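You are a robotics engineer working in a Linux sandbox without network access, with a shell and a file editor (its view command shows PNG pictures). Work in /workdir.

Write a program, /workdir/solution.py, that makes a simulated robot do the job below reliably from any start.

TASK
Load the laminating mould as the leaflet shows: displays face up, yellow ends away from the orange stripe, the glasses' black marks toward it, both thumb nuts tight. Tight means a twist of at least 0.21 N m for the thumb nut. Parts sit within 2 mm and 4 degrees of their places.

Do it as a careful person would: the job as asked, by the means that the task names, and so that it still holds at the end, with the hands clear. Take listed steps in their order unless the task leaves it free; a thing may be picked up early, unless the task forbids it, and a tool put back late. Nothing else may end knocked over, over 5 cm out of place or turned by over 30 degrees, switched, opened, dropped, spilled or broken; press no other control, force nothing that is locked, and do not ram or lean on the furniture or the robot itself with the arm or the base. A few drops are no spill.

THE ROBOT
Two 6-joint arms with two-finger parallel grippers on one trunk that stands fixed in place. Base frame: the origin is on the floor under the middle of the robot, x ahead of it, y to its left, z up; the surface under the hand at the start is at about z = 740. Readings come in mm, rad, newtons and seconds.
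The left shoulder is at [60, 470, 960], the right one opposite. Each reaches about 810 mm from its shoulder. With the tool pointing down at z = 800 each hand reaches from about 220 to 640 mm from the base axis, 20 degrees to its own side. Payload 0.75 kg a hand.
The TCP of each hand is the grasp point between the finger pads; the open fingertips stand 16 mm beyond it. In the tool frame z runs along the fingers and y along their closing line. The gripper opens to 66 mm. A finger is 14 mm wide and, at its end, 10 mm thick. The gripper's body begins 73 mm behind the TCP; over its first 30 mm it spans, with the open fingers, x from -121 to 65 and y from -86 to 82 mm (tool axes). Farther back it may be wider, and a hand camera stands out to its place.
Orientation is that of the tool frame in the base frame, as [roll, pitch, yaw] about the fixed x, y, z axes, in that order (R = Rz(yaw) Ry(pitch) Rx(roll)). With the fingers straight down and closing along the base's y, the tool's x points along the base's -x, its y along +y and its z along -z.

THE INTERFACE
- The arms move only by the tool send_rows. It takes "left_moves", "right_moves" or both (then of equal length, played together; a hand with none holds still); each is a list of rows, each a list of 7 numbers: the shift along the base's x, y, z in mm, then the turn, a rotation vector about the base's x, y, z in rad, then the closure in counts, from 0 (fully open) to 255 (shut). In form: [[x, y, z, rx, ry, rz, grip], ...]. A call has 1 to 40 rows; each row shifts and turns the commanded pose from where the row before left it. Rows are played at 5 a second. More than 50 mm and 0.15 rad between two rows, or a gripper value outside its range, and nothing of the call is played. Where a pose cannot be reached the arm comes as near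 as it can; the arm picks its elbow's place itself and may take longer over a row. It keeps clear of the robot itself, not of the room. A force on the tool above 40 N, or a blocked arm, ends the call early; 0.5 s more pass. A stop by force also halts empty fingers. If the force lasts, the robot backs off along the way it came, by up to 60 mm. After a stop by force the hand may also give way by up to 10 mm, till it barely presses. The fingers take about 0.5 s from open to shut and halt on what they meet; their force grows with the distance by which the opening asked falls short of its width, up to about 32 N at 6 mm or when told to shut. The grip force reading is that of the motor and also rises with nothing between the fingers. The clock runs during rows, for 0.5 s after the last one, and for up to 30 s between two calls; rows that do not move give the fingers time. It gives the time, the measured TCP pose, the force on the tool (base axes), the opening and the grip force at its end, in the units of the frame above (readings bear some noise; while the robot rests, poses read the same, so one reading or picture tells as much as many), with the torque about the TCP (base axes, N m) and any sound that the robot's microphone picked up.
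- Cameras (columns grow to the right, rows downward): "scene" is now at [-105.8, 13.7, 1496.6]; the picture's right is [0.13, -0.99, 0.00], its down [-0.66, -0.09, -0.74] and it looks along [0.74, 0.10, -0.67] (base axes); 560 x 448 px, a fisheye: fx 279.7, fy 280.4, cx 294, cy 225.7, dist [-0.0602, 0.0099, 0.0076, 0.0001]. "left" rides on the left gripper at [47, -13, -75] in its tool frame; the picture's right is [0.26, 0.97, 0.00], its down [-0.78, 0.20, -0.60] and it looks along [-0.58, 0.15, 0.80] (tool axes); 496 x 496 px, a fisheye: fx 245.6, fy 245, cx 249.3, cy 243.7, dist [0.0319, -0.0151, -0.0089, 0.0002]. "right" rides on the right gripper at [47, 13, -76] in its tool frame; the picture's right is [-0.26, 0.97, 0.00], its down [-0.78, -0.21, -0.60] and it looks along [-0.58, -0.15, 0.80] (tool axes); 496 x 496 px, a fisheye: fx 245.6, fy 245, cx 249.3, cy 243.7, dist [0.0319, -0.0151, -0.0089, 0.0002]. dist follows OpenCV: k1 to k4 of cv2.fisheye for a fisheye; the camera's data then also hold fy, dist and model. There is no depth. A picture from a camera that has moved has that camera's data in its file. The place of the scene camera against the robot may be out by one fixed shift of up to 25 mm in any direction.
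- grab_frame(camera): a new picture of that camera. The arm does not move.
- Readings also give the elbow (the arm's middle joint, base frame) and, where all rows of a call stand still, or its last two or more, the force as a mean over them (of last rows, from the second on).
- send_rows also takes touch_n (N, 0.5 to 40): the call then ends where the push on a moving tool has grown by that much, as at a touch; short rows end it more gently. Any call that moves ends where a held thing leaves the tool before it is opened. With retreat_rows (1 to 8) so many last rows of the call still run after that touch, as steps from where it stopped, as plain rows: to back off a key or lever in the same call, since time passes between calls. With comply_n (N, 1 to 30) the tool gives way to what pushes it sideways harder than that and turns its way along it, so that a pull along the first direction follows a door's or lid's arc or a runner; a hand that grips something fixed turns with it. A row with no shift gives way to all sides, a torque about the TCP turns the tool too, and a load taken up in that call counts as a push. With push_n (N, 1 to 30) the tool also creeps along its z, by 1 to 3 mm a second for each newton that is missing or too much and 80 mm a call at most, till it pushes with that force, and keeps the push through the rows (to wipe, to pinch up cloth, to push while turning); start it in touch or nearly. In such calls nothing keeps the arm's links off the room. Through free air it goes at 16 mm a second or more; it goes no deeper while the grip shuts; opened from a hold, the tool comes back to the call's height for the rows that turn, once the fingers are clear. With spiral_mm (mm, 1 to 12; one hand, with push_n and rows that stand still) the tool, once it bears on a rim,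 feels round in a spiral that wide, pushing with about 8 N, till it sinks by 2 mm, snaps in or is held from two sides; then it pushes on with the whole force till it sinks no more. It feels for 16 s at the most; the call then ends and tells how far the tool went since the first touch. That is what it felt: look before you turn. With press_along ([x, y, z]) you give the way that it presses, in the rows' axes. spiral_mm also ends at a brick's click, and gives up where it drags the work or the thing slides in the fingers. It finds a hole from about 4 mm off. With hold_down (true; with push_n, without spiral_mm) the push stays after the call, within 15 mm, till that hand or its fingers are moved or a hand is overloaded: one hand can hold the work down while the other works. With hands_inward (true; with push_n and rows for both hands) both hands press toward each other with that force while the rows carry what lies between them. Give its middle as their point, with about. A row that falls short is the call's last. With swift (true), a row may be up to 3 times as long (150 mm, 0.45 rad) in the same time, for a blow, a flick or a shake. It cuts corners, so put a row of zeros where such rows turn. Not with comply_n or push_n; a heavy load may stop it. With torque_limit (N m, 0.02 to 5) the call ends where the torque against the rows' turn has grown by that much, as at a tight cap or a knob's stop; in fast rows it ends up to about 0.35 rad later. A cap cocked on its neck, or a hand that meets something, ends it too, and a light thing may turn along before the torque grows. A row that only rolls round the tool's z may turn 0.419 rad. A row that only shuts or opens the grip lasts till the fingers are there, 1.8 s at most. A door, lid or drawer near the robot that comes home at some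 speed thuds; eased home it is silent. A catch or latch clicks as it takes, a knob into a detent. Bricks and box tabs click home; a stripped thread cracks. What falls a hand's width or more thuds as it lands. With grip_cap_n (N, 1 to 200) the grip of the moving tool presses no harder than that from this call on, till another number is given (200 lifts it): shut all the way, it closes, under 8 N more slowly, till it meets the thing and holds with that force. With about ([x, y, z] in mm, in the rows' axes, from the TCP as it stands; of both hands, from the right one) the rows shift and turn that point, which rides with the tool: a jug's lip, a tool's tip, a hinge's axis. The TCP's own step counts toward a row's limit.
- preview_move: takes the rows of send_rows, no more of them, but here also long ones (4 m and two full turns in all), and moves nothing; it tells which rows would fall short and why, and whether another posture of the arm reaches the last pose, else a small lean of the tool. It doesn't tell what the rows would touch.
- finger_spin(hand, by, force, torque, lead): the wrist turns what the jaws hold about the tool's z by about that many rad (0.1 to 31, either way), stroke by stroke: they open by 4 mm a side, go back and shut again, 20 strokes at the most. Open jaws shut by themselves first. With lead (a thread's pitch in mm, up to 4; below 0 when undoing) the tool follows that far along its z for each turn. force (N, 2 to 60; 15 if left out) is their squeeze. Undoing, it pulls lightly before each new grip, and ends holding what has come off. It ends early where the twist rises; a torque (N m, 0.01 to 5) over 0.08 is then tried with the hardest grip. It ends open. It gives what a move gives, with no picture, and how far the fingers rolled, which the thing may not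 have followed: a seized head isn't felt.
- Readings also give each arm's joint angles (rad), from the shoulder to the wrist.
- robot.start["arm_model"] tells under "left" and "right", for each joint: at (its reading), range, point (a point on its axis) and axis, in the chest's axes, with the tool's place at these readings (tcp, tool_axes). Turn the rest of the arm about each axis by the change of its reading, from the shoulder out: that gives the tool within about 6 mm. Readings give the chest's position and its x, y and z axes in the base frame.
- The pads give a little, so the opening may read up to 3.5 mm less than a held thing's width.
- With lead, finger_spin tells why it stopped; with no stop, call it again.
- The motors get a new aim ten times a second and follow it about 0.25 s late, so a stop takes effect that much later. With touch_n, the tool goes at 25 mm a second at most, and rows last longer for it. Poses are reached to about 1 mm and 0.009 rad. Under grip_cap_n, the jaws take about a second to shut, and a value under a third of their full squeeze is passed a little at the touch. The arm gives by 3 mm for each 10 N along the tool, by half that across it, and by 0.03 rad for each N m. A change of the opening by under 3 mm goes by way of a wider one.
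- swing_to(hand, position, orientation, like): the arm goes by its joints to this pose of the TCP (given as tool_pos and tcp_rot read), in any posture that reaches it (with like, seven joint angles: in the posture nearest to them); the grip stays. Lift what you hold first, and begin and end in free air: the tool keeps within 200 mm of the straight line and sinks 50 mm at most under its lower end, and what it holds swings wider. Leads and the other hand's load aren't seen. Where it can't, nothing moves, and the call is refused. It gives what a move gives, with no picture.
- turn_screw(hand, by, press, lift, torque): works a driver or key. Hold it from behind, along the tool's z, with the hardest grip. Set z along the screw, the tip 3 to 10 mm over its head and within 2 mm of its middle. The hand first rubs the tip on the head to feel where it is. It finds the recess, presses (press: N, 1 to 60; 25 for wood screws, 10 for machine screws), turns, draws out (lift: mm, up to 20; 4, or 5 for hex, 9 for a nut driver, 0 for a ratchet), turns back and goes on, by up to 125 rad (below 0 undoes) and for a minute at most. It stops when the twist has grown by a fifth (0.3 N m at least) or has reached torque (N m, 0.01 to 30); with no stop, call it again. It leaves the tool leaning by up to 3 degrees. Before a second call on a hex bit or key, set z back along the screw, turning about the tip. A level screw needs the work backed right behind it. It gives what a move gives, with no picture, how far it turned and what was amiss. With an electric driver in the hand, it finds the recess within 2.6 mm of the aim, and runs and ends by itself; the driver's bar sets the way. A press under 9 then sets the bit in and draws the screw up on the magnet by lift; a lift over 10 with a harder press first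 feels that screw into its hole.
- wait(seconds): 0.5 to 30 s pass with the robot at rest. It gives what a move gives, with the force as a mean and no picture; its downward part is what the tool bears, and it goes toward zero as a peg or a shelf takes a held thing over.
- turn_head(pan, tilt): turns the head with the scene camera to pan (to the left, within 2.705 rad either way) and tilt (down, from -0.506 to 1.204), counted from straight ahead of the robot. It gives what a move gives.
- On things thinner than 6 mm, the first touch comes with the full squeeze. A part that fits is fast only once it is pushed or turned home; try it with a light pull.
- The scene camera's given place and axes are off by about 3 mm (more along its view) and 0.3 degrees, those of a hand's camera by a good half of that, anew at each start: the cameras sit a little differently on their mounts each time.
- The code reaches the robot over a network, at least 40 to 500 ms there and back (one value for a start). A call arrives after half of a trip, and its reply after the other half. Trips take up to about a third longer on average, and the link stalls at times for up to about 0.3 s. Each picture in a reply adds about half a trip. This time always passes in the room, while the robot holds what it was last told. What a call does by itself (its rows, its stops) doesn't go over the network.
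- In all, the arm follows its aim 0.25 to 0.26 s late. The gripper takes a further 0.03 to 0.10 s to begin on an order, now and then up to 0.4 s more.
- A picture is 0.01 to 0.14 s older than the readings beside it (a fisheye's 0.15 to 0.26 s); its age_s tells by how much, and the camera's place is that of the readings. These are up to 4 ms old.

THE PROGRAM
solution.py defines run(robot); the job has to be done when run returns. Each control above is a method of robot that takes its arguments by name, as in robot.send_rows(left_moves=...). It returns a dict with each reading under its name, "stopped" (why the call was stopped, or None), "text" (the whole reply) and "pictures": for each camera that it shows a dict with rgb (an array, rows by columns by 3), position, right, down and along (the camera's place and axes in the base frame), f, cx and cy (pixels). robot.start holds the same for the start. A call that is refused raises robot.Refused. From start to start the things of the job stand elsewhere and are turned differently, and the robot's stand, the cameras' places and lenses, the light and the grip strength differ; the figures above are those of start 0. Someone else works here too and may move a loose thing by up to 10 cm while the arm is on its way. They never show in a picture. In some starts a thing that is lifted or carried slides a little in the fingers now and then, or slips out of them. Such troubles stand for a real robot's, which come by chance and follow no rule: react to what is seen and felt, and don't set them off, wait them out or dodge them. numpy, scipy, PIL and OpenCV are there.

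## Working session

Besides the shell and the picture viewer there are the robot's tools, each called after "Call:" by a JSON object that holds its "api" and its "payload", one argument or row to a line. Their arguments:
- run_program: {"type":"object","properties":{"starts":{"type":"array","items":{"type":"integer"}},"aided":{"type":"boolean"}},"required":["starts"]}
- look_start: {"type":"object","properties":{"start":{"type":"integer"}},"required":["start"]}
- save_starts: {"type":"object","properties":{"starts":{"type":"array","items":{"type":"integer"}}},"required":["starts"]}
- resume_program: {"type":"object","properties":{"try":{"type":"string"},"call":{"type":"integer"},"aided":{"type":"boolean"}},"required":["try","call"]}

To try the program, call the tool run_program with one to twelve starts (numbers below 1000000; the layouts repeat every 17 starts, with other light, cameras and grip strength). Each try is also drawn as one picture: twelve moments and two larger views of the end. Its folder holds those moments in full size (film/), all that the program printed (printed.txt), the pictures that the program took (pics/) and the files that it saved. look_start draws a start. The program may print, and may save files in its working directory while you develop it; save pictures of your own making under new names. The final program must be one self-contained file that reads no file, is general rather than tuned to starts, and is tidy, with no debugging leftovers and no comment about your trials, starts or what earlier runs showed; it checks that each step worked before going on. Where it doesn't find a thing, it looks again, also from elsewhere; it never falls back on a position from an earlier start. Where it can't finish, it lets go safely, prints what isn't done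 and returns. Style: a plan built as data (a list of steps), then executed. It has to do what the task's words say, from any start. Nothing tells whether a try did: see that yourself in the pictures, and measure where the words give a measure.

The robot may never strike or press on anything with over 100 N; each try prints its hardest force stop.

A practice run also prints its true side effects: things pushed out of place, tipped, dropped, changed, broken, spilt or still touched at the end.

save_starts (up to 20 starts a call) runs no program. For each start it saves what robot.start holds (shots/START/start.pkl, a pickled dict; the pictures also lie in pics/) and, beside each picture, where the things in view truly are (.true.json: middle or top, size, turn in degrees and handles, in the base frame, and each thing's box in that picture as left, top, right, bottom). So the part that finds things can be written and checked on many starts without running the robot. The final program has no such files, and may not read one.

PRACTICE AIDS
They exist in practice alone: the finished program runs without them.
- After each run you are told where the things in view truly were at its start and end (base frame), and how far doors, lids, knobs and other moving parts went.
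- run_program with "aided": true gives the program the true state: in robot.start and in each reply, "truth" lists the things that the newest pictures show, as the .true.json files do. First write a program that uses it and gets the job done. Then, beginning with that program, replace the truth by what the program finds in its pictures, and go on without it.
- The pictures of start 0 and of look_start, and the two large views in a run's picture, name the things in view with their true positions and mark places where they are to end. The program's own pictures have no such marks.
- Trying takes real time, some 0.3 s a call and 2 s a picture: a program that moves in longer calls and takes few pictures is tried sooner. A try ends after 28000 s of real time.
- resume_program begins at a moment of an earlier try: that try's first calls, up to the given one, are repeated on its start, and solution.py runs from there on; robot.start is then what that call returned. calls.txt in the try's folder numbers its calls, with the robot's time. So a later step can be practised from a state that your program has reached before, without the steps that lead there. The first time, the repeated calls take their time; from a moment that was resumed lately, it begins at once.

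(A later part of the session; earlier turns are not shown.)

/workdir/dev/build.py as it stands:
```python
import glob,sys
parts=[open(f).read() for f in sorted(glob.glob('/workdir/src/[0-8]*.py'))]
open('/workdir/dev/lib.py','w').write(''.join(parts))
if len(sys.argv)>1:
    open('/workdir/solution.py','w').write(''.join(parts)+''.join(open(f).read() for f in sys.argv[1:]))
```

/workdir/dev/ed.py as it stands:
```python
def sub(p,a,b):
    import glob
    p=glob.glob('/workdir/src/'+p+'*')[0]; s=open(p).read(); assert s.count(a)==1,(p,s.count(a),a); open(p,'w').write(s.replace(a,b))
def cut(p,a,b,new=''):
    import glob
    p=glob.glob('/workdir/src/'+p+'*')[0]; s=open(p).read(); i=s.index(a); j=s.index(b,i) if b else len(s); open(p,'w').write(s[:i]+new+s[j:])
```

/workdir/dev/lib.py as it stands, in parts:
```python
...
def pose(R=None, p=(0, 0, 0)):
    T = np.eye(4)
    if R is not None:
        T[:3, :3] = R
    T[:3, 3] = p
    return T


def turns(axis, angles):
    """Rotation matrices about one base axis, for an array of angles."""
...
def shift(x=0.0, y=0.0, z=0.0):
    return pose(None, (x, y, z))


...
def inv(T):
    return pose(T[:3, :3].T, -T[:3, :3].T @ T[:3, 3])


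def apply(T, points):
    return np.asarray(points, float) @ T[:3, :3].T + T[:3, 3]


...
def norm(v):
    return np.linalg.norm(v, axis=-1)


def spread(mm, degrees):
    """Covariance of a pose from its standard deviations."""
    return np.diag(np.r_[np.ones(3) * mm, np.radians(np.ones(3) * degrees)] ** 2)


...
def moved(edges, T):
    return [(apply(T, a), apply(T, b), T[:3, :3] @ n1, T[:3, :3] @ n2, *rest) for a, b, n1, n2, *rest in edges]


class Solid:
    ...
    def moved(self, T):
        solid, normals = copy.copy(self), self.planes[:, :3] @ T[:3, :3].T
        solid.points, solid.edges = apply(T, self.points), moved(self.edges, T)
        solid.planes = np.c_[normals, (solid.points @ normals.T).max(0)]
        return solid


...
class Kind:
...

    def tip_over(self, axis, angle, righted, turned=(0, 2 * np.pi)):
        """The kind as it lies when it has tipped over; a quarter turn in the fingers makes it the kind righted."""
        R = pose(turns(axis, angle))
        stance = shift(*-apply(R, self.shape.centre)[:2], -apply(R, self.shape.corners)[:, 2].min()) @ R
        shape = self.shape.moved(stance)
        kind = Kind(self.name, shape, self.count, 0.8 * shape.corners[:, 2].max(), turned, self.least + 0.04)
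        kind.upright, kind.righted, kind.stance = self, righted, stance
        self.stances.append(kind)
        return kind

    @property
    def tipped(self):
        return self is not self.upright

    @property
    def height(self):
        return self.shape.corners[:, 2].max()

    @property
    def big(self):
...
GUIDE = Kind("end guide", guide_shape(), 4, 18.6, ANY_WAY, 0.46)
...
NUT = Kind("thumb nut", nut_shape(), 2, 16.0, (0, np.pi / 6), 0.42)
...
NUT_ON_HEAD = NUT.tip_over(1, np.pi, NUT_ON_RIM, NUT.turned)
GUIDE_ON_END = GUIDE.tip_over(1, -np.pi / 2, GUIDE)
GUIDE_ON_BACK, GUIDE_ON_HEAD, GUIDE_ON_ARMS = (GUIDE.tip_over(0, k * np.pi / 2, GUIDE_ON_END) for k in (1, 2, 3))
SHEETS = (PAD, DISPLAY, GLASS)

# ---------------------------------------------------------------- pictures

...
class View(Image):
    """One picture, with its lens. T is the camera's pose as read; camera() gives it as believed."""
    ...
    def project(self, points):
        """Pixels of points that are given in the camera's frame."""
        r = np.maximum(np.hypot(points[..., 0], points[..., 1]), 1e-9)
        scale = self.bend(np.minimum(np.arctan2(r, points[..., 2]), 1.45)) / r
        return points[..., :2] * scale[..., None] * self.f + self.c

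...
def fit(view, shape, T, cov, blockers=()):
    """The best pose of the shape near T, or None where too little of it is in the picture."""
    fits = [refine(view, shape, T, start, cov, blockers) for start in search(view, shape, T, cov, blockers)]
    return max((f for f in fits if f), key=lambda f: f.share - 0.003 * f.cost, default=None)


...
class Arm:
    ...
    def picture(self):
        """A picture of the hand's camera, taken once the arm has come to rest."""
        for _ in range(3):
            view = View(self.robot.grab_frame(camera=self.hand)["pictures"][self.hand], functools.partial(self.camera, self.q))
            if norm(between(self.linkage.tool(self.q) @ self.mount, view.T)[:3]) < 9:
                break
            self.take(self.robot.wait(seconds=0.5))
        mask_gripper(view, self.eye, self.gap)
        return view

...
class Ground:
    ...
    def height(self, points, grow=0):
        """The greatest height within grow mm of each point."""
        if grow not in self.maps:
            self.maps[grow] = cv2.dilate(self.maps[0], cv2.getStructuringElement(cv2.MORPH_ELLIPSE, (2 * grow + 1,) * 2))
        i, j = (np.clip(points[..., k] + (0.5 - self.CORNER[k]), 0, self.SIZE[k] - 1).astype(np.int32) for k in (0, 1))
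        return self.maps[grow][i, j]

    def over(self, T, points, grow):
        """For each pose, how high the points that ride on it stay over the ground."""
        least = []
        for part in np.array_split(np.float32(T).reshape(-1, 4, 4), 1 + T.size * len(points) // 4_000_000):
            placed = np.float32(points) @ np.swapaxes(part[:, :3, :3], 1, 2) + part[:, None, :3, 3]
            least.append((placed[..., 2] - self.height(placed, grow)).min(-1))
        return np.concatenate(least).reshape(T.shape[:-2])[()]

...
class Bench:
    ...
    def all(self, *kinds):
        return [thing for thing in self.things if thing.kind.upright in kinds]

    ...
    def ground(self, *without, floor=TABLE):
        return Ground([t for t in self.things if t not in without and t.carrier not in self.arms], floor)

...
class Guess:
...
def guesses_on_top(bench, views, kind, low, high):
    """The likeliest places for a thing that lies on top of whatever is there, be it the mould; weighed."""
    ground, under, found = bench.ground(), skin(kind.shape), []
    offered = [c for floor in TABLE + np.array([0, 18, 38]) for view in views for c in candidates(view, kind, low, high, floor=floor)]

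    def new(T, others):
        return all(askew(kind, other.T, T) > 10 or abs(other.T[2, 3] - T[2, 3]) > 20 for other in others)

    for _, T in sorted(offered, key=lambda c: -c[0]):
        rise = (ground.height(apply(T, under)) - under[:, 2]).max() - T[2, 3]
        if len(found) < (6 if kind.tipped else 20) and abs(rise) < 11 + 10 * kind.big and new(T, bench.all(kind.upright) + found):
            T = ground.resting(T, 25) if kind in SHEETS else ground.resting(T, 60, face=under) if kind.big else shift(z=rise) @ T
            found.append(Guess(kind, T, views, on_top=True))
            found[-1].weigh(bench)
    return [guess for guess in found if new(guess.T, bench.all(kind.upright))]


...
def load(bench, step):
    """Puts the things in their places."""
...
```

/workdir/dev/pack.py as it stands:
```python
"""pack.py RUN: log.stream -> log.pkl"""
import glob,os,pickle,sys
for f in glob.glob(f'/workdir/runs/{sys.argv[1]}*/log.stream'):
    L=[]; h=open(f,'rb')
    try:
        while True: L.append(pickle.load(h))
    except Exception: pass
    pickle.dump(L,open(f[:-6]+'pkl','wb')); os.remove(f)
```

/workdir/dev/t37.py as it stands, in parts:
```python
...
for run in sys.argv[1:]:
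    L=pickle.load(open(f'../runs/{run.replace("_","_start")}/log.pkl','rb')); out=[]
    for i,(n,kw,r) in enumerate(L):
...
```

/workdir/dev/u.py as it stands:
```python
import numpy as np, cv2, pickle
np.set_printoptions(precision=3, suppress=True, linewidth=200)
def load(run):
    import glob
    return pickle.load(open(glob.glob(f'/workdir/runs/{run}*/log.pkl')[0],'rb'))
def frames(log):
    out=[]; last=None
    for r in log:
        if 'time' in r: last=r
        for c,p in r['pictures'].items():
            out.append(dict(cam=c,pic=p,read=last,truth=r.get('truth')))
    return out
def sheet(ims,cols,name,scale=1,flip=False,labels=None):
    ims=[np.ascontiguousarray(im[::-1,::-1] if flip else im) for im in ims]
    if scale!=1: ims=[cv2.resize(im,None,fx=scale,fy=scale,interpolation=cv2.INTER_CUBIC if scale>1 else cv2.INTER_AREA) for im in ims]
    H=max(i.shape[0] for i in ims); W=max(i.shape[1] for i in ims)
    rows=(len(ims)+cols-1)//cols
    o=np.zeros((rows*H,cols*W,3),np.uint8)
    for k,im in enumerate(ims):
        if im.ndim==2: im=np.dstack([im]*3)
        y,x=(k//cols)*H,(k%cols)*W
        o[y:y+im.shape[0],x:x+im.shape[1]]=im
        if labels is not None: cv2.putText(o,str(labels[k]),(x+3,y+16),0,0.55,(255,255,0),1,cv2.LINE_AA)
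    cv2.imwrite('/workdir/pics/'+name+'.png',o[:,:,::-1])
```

Call:
{"api": "run_program", "payload": {
  "starts": [12,16,3,7],
  "aided": true
}}

```text
start 12: the program ran to its end; ended at 749 s after 284 calls; force stops 0; side effects: none; picture: runs/024_start12/film.png
truly, at the start (base frame, mm): laminating mould middle [365.0, 31.0, 766.0], turned -91.0 degrees; end guide middle [314.0, -183.0, 751.0], turned -179.0 degrees; end guide middle [408.0, -301.0, 751.0], turned -50.0 degrees; end guide middle [410.0, -184.0, 751.0], turned 82.0 degrees; end guide middle [541.0, -284.0, 751.0], turned 127.0 degrees; silicone pad middle [554.0, 403.0, 750.0], turned 79.0 degrees; silicone pad middle [631.0, 293.0, 751.0], turned 80.0 degrees; bare display middle [516.0, 220.0, 750.0], turned 70.0 degrees; bare display middle [625.0, 67.0, 752.0], turned 49.0 degrees; cover glass middle [585.0, 60.0, 754.0], turned -7.0 degrees; cover glass middle [657.0, -89.0, 743.0], turned -176.0 degrees; press plate middle [335.0, 326.0, 759.0], turned -104.0 degrees; thumb nut middle [672.0, -256.0, 748.0], turned -114.0 degrees; thumb nut middle [493.0, -206.0, 748.0], turned -158.0 degrees; sheet rest middle [575.0, 149.0, 745.0], turned -89.0 degrees; battery cell middle [345.0, -405.0, 743.0], turned -84.0 degrees
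truly, at the end (base frame, mm): laminating mould middle [365.0, 31.0, 766.0], turned -91.0 degrees; end guide middle [359.0, -309.0, 754.0], turned 21.0 degrees; end guide middle [403.0, -300.0, 751.0], turned -47.0 degrees; end guide middle [410.0, -184.0, 751.0], turned 82.0 degrees; end guide middle [541.0, -284.0, 751.0], turned 127.0 degrees; silicone pad middle [554.0, 403.0, 750.0], turned 79.0 degrees; silicone pad middle [631.0, 293.0, 751.0], turned 80.0 degrees; bare display middle [516.0, 220.0, 750.0], turned 70.0 degrees; bare display middle [625.0, 67.0, 752.0], turned 49.0 degrees; cover glass middle [585.0, 60.0, 754.0], turned -7.0 degrees; cover glass middle [657.0, -89.0, 743.0], turned -176.0 degrees; press plate middle [335.0, 326.0, 759.0], turned -104.0 degrees; thumb nut middle [405.0, -252.0, 754.0], turned -144.0 degrees; battery cell middle [345.0, -470.0, 743.0], turned -90.0 degrees; sheet rest middle [575.0, 149.0, 745.0], turned -89.0 degrees; earpiece middle [425.0, -470.0, 743.0], turned -96.0 degrees
Traceback (most recent call last):
  File "solution.py", line 2670, in run
    try: _run(REC)
         ~~~~^^^^^
  File "solution.py", line 2592, in run
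    hold=H[int(np.argmin(H.risk-(6*lean if 'HEAD' and target in (NUT_ON_HEAD,GUIDE_ON_HEAD) else 0)))]
               ~~~~~~~~~^^^^^^^^^^^^^^^^^^^^^^^^^^^^^^^^^^^^^^^^^^^^^^^^^^^^^^^^^^^^^^^^^^^^^^^^^^^^
ValueError: attempt to get argmin of an empty sequence

start 16: the program ran to its end; ended at 482 s after 177 calls; force stops 0; side effects: none; picture: runs/024_start16/film.png
truly, at the start (base frame, mm): laminating mould middle [380.0, 25.0, 766.0], turned -90.0 degrees; end guide middle [301.0, -177.0, 751.0], turned 169.0 degrees; end guide middle [443.0, -147.0, 751.0], turned 22.0 degrees; end guide middle [589.0, -216.0, 751.0], turned 75.0 degrees; end guide middle [507.0, -272.0, 751.0], turned 117.0 degrees; silicone pad middle [609.0, 433.0, 745.0], turned 90.0 degrees; silicone pad middle [547.0, 72.0, 755.0], turned -21.0 degrees; bare display middle [627.0, -35.0, 752.0], turned -174.0 degrees; bare display middle [636.0, 186.0, 750.0], turned 118.0 degrees; cover glass middle [562.0, 147.0, 753.0], turned -178.0 degrees; cover glass middle [632.0, 110.0, 752.0], turned -106.0 degrees; press plate middle [386.0, 325.0, 759.0], turned 108.0 degrees; thumb nut middle [651.0, -225.0, 748.0], turned -133.0 degrees; thumb nut middle [440.0, -209.0, 748.0], turned -83.0 degrees
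truly, at the end (base frame, mm): laminating mould middle [380.0, 25.0, 766.0], turned -90.0 degrees; end guide middle [358.0, -281.0, 754.0], turned 154.0 degrees; end guide middle [443.0, -147.0, 751.0], turned 22.0 degrees; end guide middle [589.0, -216.0, 751.0], turned 75.0 degrees; end guide middle [507.0, -272.0, 751.0], turned 117.0 degrees; silicone pad middle [609.0, 433.0, 745.0], turned 90.0 degrees; silicone pad middle [547.0, 72.0, 755.0], turned -21.0 degrees; bare display middle [627.0, -35.0, 752.0], turned -174.0 degrees; bare display middle [636.0, 186.0, 750.0], turned 118.0 degrees; cover glass middle [562.0, 147.0, 753.0], turned -178.0 degrees; cover glass middle [632.0, 110.0, 752.0], turned -106.0 degrees; press plate middle [386.0, 325.0, 759.0], turned 108.0 degrees; thumb nut middle [651.0, -225.0, 748.0], turned -133.0 degrees; thumb nut middle [293.0, -339.0, 748.0], turned 53.0 degrees; main board middle [435.0, -405.0, 743.0], turned -90.0 degrees; battery cell middle [345.0, -405.0, 743.0], turned -84.0 degrees
Traceback (most recent call last):
  File "solution.py", line 2670, in run
    try: _run(REC)
         ~~~~^^^^^
  File "solution.py", line 2592, in run
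    hold=H[int(np.argmin(H.risk-(6*lean if 'HEAD' and target in (NUT_ON_HEAD,GUIDE_ON_HEAD) else 0)))]
               ~~~~~~~~~^^^^^^^^^^^^^^^^^^^^^^^^^^^^^^^^^^^^^^^^^^^^^^^^^^^^^^^^^^^^^^^^^^^^^^^^^^^^
ValueError: attempt to get argmin of an empty sequence

start 3: the program ran to its end; ended at 814 s after 301 calls; force stops 0; side effects: none; picture: runs/024_start3/film.png
truly, at the start (base frame, mm): laminating mould middle [357.0, 159.0, 766.0], turned -85.0 degrees; end guide middle [335.0, -58.0, 751.0], turned 91.0 degrees; end guide middle [353.0, -213.0, 751.0], turned 153.0 degrees; end guide middle [503.0, -117.0, 751.0], turned 151.0 degrees; end guide middle [658.0, -86.0, 751.0], turned -125.0 degrees; silicone pad middle [555.0, 492.0, 750.0], turned 63.0 degrees; silicone pad middle [633.0, 365.0, 750.0], turned -112.0 degrees; bare display middle [557.0, 87.0, 754.0], turned -77.0 degrees; bare display middle [623.0, 244.0, 750.0], turned 122.0 degrees; cover glass middle [618.0, 196.0, 752.0], turned 171.0 degrees; cover glass middle [563.0, 108.0, 752.0], turned -26.0 degrees; press plate middle [375.0, 439.0, 759.0], turned -75.0 degrees; thumb nut middle [489.0, -213.0, 748.0], turned -97.0 degrees; thumb nut middle [435.0, -46.0, 748.0], turned -46.0 degrees; sheet rest middle [557.0, 234.0, 745.0], turned -90.0 degrees; battery cell middle [345.0, -305.0, 743.0], turned -84.0 degrees
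truly, at the end (base frame, mm): laminating mould middle [357.0, 159.0, 766.0], turned -85.0 degrees; end guide middle [325.0, -34.0, 751.0], turned 82.0 degrees; end guide middle [280.0, -44.0, 752.0], turned 97.0 degrees; end guide middle [503.0, -117.0, 751.0], turned 151.0 degrees; end guide middle [658.0, -86.0, 751.0], turned -125.0 degrees; silicone pad middle [555.0, 492.0, 750.0], turned 63.0 degrees; silicone pad middle [633.0, 365.0, 750.0], turned -112.0 degrees; bare display middle [557.0, 87.0, 754.0], turned -77.0 degrees; bare display middle [623.0, 244.0, 750.0], turned 122.0 degrees; cover glass middle [618.0, 196.0, 752.0], turned 171.0 degrees; cover glass middle [563.0, 108.0, 752.0], turned -26.0 degrees; press plate middle [375.0, 439.0, 759.0], turned -75.0 degrees; thumb nut middle [390.0, -67.0, 748.0], turned -151.0 degrees; thumb nut middle [438.0, -41.0, 748.0], turned -63.0 degrees; battery cell middle [345.0, -370.0, 743.0], turned -90.0 degrees; earpiece middle [425.0, -370.0, 743.0], turned -96.0 degrees

start 7: the program ran to its end; ended at 437 s after 167 calls; force stops 0; side effects: none; picture: runs/024_start7/film.png
truly, at the start (base frame, mm): laminating mould middle [390.0, 7.0, 766.0], turned -91.0 degrees; end guide middle [293.0, -204.0, 751.0], turned -85.0 degrees; end guide middle [702.0, -166.0, 751.0], turned -172.0 degrees; end guide middle [474.0, -275.0, 751.0], turned 1.0 degrees; end guide middle [368.0, -305.0, 751.0], turned 111.0 degrees; silicone pad middle [568.0, 398.0, 749.0], turned 124.0 degrees; silicone pad middle [592.0, 298.0, 753.0], turned -169.0 degrees; bare display middle [667.0, 109.0, 741.0], turned 179.0 degrees; bare display middle [564.0, 9.0, 754.0], turned -21.0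 degrees; cover glass middle [547.0, 283.0, 754.0], turned -134.0 degrees; cover glass middle [544.0, -39.0, 752.0], turned 0.0 degrees; press plate middle [342.0, 270.0, 759.0], turned -84.0 degrees; thumb nut middle [590.0, -235.0, 748.0], turned -46.0 degrees; thumb nut middle [528.0, -223.0, 748.0], turned -90.0 degrees; sheet rest middle [552.0, 127.0, 745.0], turned -90.0 degrees
truly, at the end (base frame, mm): laminating mould middle [390.0, 7.0, 766.0], turned -91.0 degrees; end guide middle [293.0, -204.0, 751.0], turned -85.0 degrees; end guide middle [702.0, -166.0, 751.0], turned -172.0 degrees; end guide middle [474.0, -275.0, 751.0], turned 1.0 degrees; end guide middle [368.0, -213.0, 751.0], turned 38.0 degrees; silicone pad middle [568.0, 398.0, 749.0], turned 124.0 degrees; silicone pad middle [592.0, 298.0, 753.0], turned -169.0 degrees; bare display middle [667.0, 109.0, 741.0], turned 179.0 degrees; bare display middle [564.0, 9.0, 754.0], turned -21.0 degrees; cover glass middle [547.0, 283.0, 754.0], turned -134.0 degrees; cover glass middle [544.0, -39.0, 752.0], turned 0.0 degrees; press plate middle [342.0, 270.0, 759.0], turned -84.0 degrees; thumb nut middle [590.0, -235.0, 748.0], turned -46.0 degrees; thumb nut middle [426.0, -325.0, 748.0], turned -161.0 degrees; main board middle [435.0, -405.0, 743.0], turned -90.0 degrees; zoom camera middle [505.0, -365.0, 744.0], turned -90.0 degrees
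Traceback (most recent call last):
  File "solution.py", line 2670, in run
    try: _run(REC)
         ~~~~^^^^^
  File "solution.py", line 2592, in run
    hold=H[int(np.argmin(H.risk-(6*lean if 'HEAD' and target in (NUT_ON_HEAD,GUIDE_ON_HEAD) else 0)))]
               ~~~~~~~~~^^^^^^^^^^^^^^^^^^^^^^^^^^^^^^^^^^^^^^^^^^^^^^^^^^^^^^^^^^^^^^^^^^^^^^^^^^^^
ValueError: attempt to get argmin of an empty sequence
```

```bash
cd /workdir/dev; python pack.py 024 >/dev/null; for s in 12 16 3 7; do echo == $s; grep -E "\] (X|on top|!!)" ../runs/024_start$s/notes.txt | cut -c1-150; done
```

```text
== 12
[74] X target nut1 up 0.99 h 67.59
[83] on top [0.55 0.36 0.62] [ 355.43 -358.4   739.96]
[83] X found nut2 [ 355.34 -358.27  739.95] [355.0, -357.0, 748.0] t180
[83] X MOVE nut2 nut1 nut(355,-358,-0.0)R 0.3/2.7 l0.65 s138 p0,0,10 >(329,-287,-1) [355.0, -357.0, 748.0] t180
[86] X MOVE nut2 nut1 nut(355,-358,-0.2)R* 0.3/2.7 l0.65 s138 p0,0,10 >(330,-264,-1) [355.0, -357.0, 748.0] t180
[93] X MOVE nut1 nut1 nut(344,-345,36.7)RH 0.0/2.6 l0.70 p1,0,13 >(478,-345,-1) [355.0, -358.0, 777.0] t180
[102] X MOVE nut1 nut0 nut(483,-346,-1.1)R 0.2/2.3 l-0.96 s89 p-4,0,12 >(484,-345,0) [484.0, -344.0, 754.0] t90
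[104] X MOVE nut1 nut0 nut(483,-346,-1.3)R* 0.3/2.3 l-0.96 s89 p-4,0,12 >(485,-348,0) [484.0, -344.0, 754.0] t90
[111] X MOVE nut0 nut0 nut(479,-355,46.4)RH 0.0/2.1 l-0.95 p-1,0,13 >(493,-330,0) [483.0, -344.0, 790.0] t90
[118] X upright [494.0, -330.0, 748.0] t0
[126] !! send_rows None ["right hand out of reach, approached as far as the arm can: row 2 (row 2: the arm would meet the robot's body; short by 6.0 m
[129] X TROUBLE outer the fingers missed the end guide
[138] X target nut2 up 0.66 h 131.73
[147] on top [0.18 0.33 0.19] [ 533.28 -272.57  763.68]
[155] on top [0.21 0.35 0.28] [ 532.13 -276.37  735.84]
[192] on top [0.68 0.37 0.51] [ 470.42 -499.32  739.95]
[192] X found nut0 [ 470.41 -499.27  739.92] [471.0, -498.0, 748.0] t0
[192] X upright [471.0, -498.0, 748.0] t0
[210] X target ide4 up 0.95 h 78.28
[219] on top [0.45 0.36 0.58 0.64 0.55] [ 403.95 -298.79  738.32]
[219] X found ide3 [ 406.48 -296.58  735.89] [405.0, -297.0, 751.0] t0
[219] X MOVE ide3 ide0 gui(413,-298,0.0)R 3.4/5.5 l0.15 p-40,7,9 >(445,-282,0) [405.0, -297.0, 751.0] t0
[221] X MOVE ide3 None None [405.0, -297.0, 751.0] t0
[230] X target nut2 up 0.68 h 137.09
[240] on top [0.   0.19 0.  ] [ 522.69 -253.25  760.62]
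[247] on top [0.18 0.46 0.22] [ 670.43 -258.35  735.23]
[284] on top [0.36 0.63 0.  ] [ 405.33 -254.1   739.07]
[284] X found nut1 [ 405.58 -254.33  739.37] [405.0, -252.0, 754.0] t90
[284] X MOVE nut1 None None [405.0, -252.0, 754.0] t90
== 16
[77] X target nut2 up 0.67 h 130.35
[86] on top [0 0 0] None
[92] on top [0.22 0.33 0.18] [ 371.77 -394.14  738.95]
[129] on top [0.56 0.37 0.42] [ 618.42 -444.31  739.95]
[129] X found nut0 [ 618.09 -444.17  739.91] [610.0, -450.0, 748.0] t0
[129] X upright [610.0, -450.0, 748.0] t0
[140] X target ide2 up 0.98 h 82.57
[149] on top [0.33 0.26 0.56 0.35 0.51] [ 365.81 -279.1   739.99]
[155] on top [0.61 0.32 0.62 0.66 0.5 ] [ 512.8  -266.39  740.92]
[155] X found ide3 [ 515.11 -265.94  739.72] [507.0, -272.0, 751.0] t0
[155] X MOVE ide3 None None [507.0, -272.0, 751.0] t0
[167] X target nut1 up 0.88 h 82.51
[177] on top [0.6  0.25 0.45] [ 300.87 -336.67  739.96]
[177] X found nut0 [ 300.6  -336.9   739.92] [293.0, -339.0, 748.0] t0
[177] X upright [293.0, -339.0, 748.0] t0
== 3
[77] X target nut1 up 0.92 h 63.91
[86] on top [0.59 0.27 0.4 ] [ 425.98 -171.22  739.99]
[86] X found nut0 [ 426.04 -171.26  739.98] [425.0, -170.0, 748.0] t0
[86] X upright [425.0, -170.0, 748.0] t0
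[95] X target ide3 up 0.68 h 125.08
[104] on top [0.43 0.44 0.62 0.47 0.56] [ 358.43 -258.59  740.  ]
[104] X found ide2 [ 358.55 -258.68  739.98] [358.0, -258.0, 754.0] t90
[104] X MOVE ide2 ide1 gui(358,-258,-0.0)R 0.1/2.2 l-1.05 s119 p0,-7,38 >(479,-230,0) [358.0, -258.0, 754.0] t90
[106] X MOVE ide2 ide1 gui(358,-258,-0.0)R* 0.1/2.2 l-1.05 s119 p0,-7,38 >(416,-249,0) [358.0, -258.0, 754.0] t90
[113] X MOVE ide1 ide1 gui(331,-235,39.5)RH 0.0/2.1 l-1.06 p0,-7,39 >(345,-196,0) [359.0, -258.0, 780.0] t90
[121] X MOVE ide1 ide0 gui(346,-195,-0.0)R 0.1/2.5 l-0.88 s89 p3,0,12 >(345,-181,0) [346.0, -195.0, 777.0] t90
[123] X MOVE ide1 ide0 gui(345,-195,-0.0)R* 0.1/2.5 l-0.88 s89 p3,0,12 >(357,-197,0) [346.0, -195.0, 777.0] t90
[131] X MOVE ide0 ide0 gui(358,-188,91.0)RH 0.0/2.3 l-0.88 p4,0,11 >(281,-90,0) [348.0, -194.0, 831.0] t90
[140] X upright [288.0, -88.0, 751.0] t0
[149] X target nut2 up 0.71 h 130.57
[158] on top [0.   0.27 0.  ] [ 525.61 -139.54  760.58]
[164] on top [0.61 0.4  0.43] [ 367.64 -101.27  740.  ]
[164] X found nut0 [ 367.68 -101.29  739.99] [367.0, -100.0, 748.0] t0
[164] X upright [367.0, -100.0, 748.0] t0
[173] X target ide4 up 0.92 h 61.24
[182] on top [0.68 0.39 0.42 0.71 0.45] [ 411.15 -204.18  739.94]
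[182] X found ide3 [ 411.24 -204.36  739.93] [410.0, -203.0, 751.0] t0
[182] X MOVE ide3 ide1 gui(411,-204,-0.1)R 0.1/2.2 l-1.13 s179 p0,-7,38 >(332,-189,0) [410.0, -203.0, 751.0] t0
[184] X MOVE ide3 ide1 gui(410,-204,-0.2)R* 0.1/2.2 l-1.13 s179 p0,-7,38 >(420,-222,0) [410.0, -203.0, 751.0] t0
[193] X MOVE ide1 ide1 gui(375,-215,43.3)RH 0.0/2.2 l-1.22 r-0.01 p0,-7,40 >(333,-136,0) [410.0, -203.0, 781.0] t0
[201] X MOVE ide1 ide0 gui(332,-134,0.1)L 0.1/2.4 l0.52 s89 p1,0,10 >(530,229,11) [333.0, -135.0, 777.0] t90
[204] X MOVE ide1 ide0 gui(332,-134,-0.0)L* 0.1/2.4 l0.52 s89 p1,0,10 >(509,236,11) [333.0, -135.0, 777.0] t90
[213] X MOVE ide0 ide0 gui(333,-148,83.0)LH 0.0/2.1 l0.44 p11,0,10 >(286,-43,0) [331.0, -136.0, 825.0] t94
[221] X upright [323.0, -37.0, 751.0] t0
[233] X target nut2 up 0.59 h 133.28
[242] on top [0.2  0.21 0.28] [ 441.03 -306.44  740.  ]
[248] on top [0.22 0.34 0.27] [ 369.38 -370.46  738.98]
[285] on top [0.7  0.36 0.65] [440.04 -40.69 739.29]
[285] X found nut0 [440.04 -40.69 739.29] [438.0, -41.0, 748.0] t0
[285] X upright [438.0, -41.0, 748.0] t0
[299] X TROUBLE outer the fingers missed the end guide
== 7
[77] X target ide4 up 0.92 h 71.91
[86] on top [0.63 0.39 0.44 0.62 0.37] [ 298.3  -204.33  742.96]
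[86] X found ide0 [ 298.3  -204.14  742.43] [293.0, -204.0, 751.0] t0
[86] X upright [293.0, -204.0, 751.0] t0
[96] X target nut2 up 0.69 h 140.86
[105] on top [0.17 0.27 0.21] [ 483.63 -271.74  759.32]
[114] on top [0.5  0.35 0.6 ] [ 380.28 -134.51  740.  ]
[114] X found nut2 [ 380.32 -134.53  740.  ] [382.0, -134.0, 748.0] t180
[114] X MOVE nut2 nut2 nut(380,-134,-0.0)R 0.0/2.3 p0,0,2 >(382,-137,0) [382.0, -134.0, 748.0] t180
[116] X MOVE nut2 nut2 nut(380,-134,0.0)R* 0.0/2.3 p0,0,2 >(368,-146,0) [382.0, -134.0, 748.0] t180
[124] X MOVE nut2 nut2 nut(380,-134,26.5)RH 0.0/2.3 p0,-1,2 >(370,-139,0) [381.0, -134.0, 775.0] t180
[133] X MOVE nut2 nut1 nut(369,-139,-0.0)R 0.3/2.8 l0.65 s119 p0,0,10 >(385,-327,-1) [372.0, -139.0, 748.0] t180
[135] X MOVE nut2 nut1 nut(370,-138,-0.1)R* 0.4/2.8 l0.65 s119 p0,0,10 >(460,-319,-1) [372.0, -139.0, 748.0] t180
[142] X MOVE nut1 nut1 nut(364,-123,33.6)RH 0.0/2.4 l0.57 p1,0,13 >(437,-322,-1) [372.0, -138.0, 775.0] t180
[150] X MOVE nut1 nut0 nut(437,-320,-1.1)R 0.2/2.3 l-0.96 s89 p-4,0,12 >(426,-324,0) [438.0, -320.0, 754.0] t90
[152] X MOVE nut1 nut0 nut(436,-320,-1.3)R* 0.2/2.3 l-0.96 s89 p-4,0,12 >(423,-363,0) [438.0, -320.0, 754.0] t90
[159] X MOVE nut0 nut0 nut(439,-313,48.9)RH 0.0/2.1 l-0.94 p-2,0,11 >(425,-324,0) [439.0, -320.0, 791.0] t90
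[167] X upright [426.0, -325.0, 748.0] t0
```

```bash
cd /workdir/dev; export OMP_NUM_THREADS=1; cat > crop.py <<'E'
"""crop.py run:lo-hi x,y,z [...]: close-ups of a place in the hand pictures"""
import pickle,sys,numpy as np,cv2
from lib import *
from u import sheet
ims=[];lab=[]; a=sys.argv[1:]
for spec,at in zip(a[::2],a[1::2]):
    run,c=spec.split(':'); lo,hi=map(int,c.split('-')); L=pickle.load(open(f'../runs/{run.replace("_","_start")}/log.pkl','rb')); at=np.array(at.split(','),float); n=0
    for i in range(lo,min(hi+1,len(L))):
        if L[i][0]!='grab_frame' or L[i][1]['camera']=='scene': continue
        v=View(L[i][2]['pictures'][L[i][1]['camera']]); cam=L[i][2].get('cam',v.T); P=apply(inv(cam),at[:3]); p=v.project(P).astype(int)
        if norm(P)>330 or norm(p-248)>200: continue
        h=int(min(245*(at[3] if len(at)>3 else 50)/norm(P),140)); im=cv2.copyMakeBorder(v.rgb,150,150,150,150,0)[p[1]+150-h:p[1]+150+h,p[0]+150-h:p[0]+150+h]
        t=[t for t in L[i][2].get('truth') or [] if norm(t['centre']-at[:3])<20]
        ims.append(cv2.resize(im,(300,300),interpolation=cv2.INTER_CUBIC)); lab.append('%s:%d d%d t%s'%(run[4:],i,norm(P),t[0]['tilt'] if t else '?')); n+=1
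        if n==5: break
sheet(ims,5,'a',labels=lab)
E
python crop.py 024_3:176-190 410,-203,751 024_3:218-296 323,-37,751 024_3:138-170 288,-88,751
```

```text
(no output)
```

View /workdir/pics/a.png

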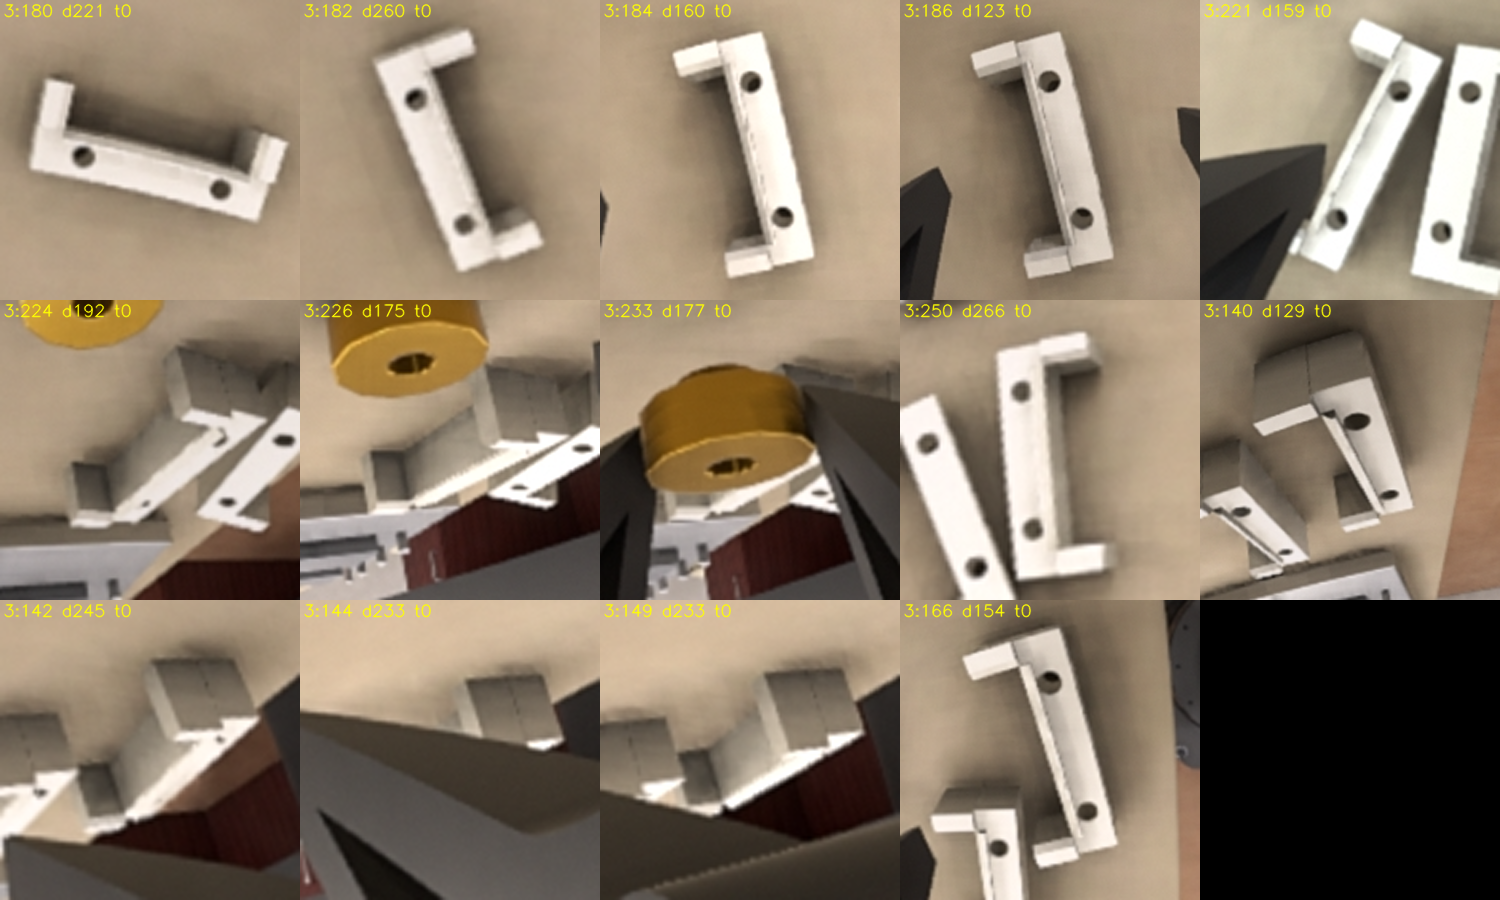

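```bash
cd /workdir/dev; export OMP_NUM_THREADS=1; python - <<'E'
import pickle
for s in (3,12,16,7):
    L=pickle.load(open(f'../runs/024_start{s}/log.pkl','rb')); seen={}
    for i,e in enumerate(L):
        for t in e[2].get('truth') or []:
            if t['name']=='end guide' and t['tilt']>3 and t['centre'][2]<760: seen.setdefault((tuple(t['centre']),t['tilt'],t['yaw']),i)
    print(s,seen)
E
grep -E "^\[(12[0-9]|29[0-9])\]" ../runs/024_start12/notes.txt | grep -v fit | cut -c1-200 | head -8;  grep -E "^\[(29[0-9])\]" ../runs/024_start3/notes.txt | cut -c1-160 | tail -8
```

```text
3 {((358.0, -258.0, 754.0), 90, 141.0): 98, ((358.0, -257.0, 754.0), 90, 141.0): 111, ((279.0, -44.0, 752.0), 179, 96.0): 216, ((280.0, -44.0, 752.0), 164, 97.0): 218}
12 {((362.0, -307.0, 754.0), 90, 21.0): 213, ((359.0, -309.0, 754.0), 90, 21.0): 234}
16 {((359.0, -282.0, 754.0), 90, 155.0): 143, ((358.0, -281.0, 754.0), 90, 154.0): 171}
7 {}
[125] settled 0.77
[126] !! send_rows None ["right hand out of reach, approached as far as the arm can: row 2 (row 2: the arm would meet the robot's body; short by 6.0 mm and 0.0 rad)"]
[126] down 0 [-11.11   0.85 -10.19   0.03   0.    -0.24] [-1.4, -1.9, 3.0]
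[126] closed 33.90 0.00 [-11.11   0.85 -10.19   0.03   0.    -0.24]
[129] X TROUBLE outer the fingers missed the end guide
[292]   fit end guide share 0.83 sup 391 cost 0.75 [-0.13  0.03  0.1   0.09  0.22 -0.09] 
[292]   fit end guide share 0.24 sup 106 cost 0.66 [ 0.23  0.01 -0.89 -0.04 -0.03 -0.13] BAD
[292]   fit thumb nut share 0.73 sup 63 cost 24.18 [ 5.44  2.39 -1.16 -0.01 -0.19  0.28] 
[294]   fit end guide share 0.82 sup 496 cost 1.57 [ 0.15 -0.38  0.37 -0.22 -0.26 -0.01] 
[295] settled 0.52
[296] down 0 [  3.4    1.24 -13.93  -0.78   0.89   0.11] [-2.7, -5.6, 11.2]
[296] closed 33.80 0.00 [  3.4    1.24 -13.93  -0.78   0.89   0.11]
[299] X TROUBLE outer the fingers missed the end guide
```

```bash
cd /workdir/dev; export OMP_NUM_THREADS=1 OPENBLAS_NUM_THREADS=1; cat > /tmp/p.py <<'E'
from ed import *
cut('25','    def tip_over','    @property\n    def tipped','''    def tip_over(self, axis, angle, righted, turned=(0, 2 * np.pi), cant=0.0):
        """The kind as it lies when it has tipped over; a quarter turn in the fingers makes it the kind righted."""
        def lying(R):
            return shift(*-(R @ self.shape.centre)[:2], -(self.shape.corners @ R[2]).min()) @ pose(R)

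        shape = self.shape.moved(lying(turns(axis, angle + cant)))
        kind = Kind(self.name, shape, self.count, 0.8 * shape.corners[:, 2].max(), turned, self.least + 0.04)
        kind.upright, kind.righted, kind.stance = self, righted, lying(turns(axis, angle))
        self.stances.append(kind)
        return kind

''')
sub('25','''GUIDE_ON_BACK, GUIDE_ON_HEAD, GUIDE_ON_ARMS = (GUIDE.tip_over(0, k * np.pi / 2, GUIDE_ON_END) for k in (1, 2, 3))
''','''GUIDE_ON_BACK = GUIDE.tip_over(0, np.pi / 2, GUIDE_ON_END)
GUIDE_ON_HEAD = GUIDE.tip_over(0, np.pi, GUIDE_ON_END, cant=-0.28)
GUIDE_ON_ARMS = GUIDE.tip_over(0, -np.pi / 2, GUIDE_ON_END)
''')
sub('62','''    return [guess for guess in found if new(guess.T, bench.all(kind.upright))]''','''    return [guess for guess in found if new(guess.T, bench.all(kind.upright)) and (kind in SHEETS or rests(guess.T))]''')
sub('62','''    for _, T in sorted(offered,''','''    def rests(T):
        points = apply(T, under)
        return (ground.height(points) > points[:, 2] + 6).mean() < 0.2 and ground.over(T, under, 3) < 6

    for _, T in sorted(offered,''')
E
PYTHONPATH=. python /tmp/p.py; python build.py; cat > t64.py <<'E'
import pickle,sys,numpy as np
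from lib import *
for run in sys.argv[1:]:
    L=pickle.load(open(f'../runs/{run.replace("_","_start")}/log.pkl','rb')); out={0:[],180:[]}
    for i,e in enumerate(L):
        r=e[2]
        if e[0]!='grab_frame' or 'cam' not in r or e[1]['camera']=='scene': continue
        for k,T in r['things']:
            if k!='thumb nut' or abs(T[2,3]-740)>1: continue
            t=[t for t in r.get('truth') or [] if t['name']==k and norm(t['centre'][:2]-T[:2,3])<14]
            P=inv(r['cam'])@T; v=View(r['pictures'][e[1]['camera']])
            if not t or norm(P[:3,3])>200 or t[0]['tilt'] not in out or norm(v.project(P[:3,3])-248)>170: continue
            f=[fit(v,K.shape,P,spread([1.5,1.5,1],[.5,.5,5])) for K in (NUT,NUT_ON_HEAD)]
            if all(f) and max(x.share for x in f)>0.5: out[t[0]['tilt']].append('%d:%.2f/%.2f'%(norm(P[:3,3]),f[0].share,f[1].share))
    print(run,'UP',' '.join(out[0][:9]),'| HEAD',' '.join(out[180][:8]))
E
python t64.py 024_12 024_7 024_3 024_16 023_40 023_41 023_44 023_48 023_59
```

```text
024_12 UP 167:0.73/0.47 126:0.79/0.52 108:0.69/0.55 111:0.84/0.58 112:0.70/0.52 | HEAD 110:0.58/0.73
024_7 UP 110:0.72/0.56 123:0.79/0.57 127:0.76/0.55 125:0.74/0.54 | HEAD 163:0.63/0.70 125:0.67/0.78 108:0.67/0.78 154:0.62/0.69 109:0.46/0.61
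024_3 UP 160:0.68/0.44 122:0.77/0.49 162:0.74/0.57 165:0.78/0.55 172:0.69/0.53 169:0.65/0.49 107:0.80/0.55 185:0.83/0.54 154:0.82/0.55 | HEAD 
024_16 UP 108:0.75/0.54 162:0.73/0.49 119:0.80/0.50 | HEAD 
023_40 UP 166:0.70/0.46 126:0.72/0.45 168:0.74/0.47 125:0.71/0.47 | HEAD 
023_41 UP 194:0.63/0.45 160:0.67/0.47 166:0.68/0.48 166:0.72/0.47 124:0.82/0.54 157:0.83/0.61 171:0.74/0.49 121:0.80/0.50 | HEAD 
023_44 UP 171:0.79/0.55 160:0.71/0.46 121:0.65/0.46 154:0.80/0.52 123:0.82/0.57 | HEAD 
023_48 UP 169:0.73/0.46 130:0.82/0.52 151:0.85/0.59 116:0.84/0.56 146:0.82/0.54 171:0.78/0.50 128:0.82/0.52 | HEAD 
023_59 UP 187:0.65/0.43 178:0.63/0.39 161:0.71/0.48 151:0.78/0.50 176:0.60/0.46 167:0.70/0.46 126:0.78/0.51 166:0.71/0.47 127:0.77/0.49 | HEAD 
```

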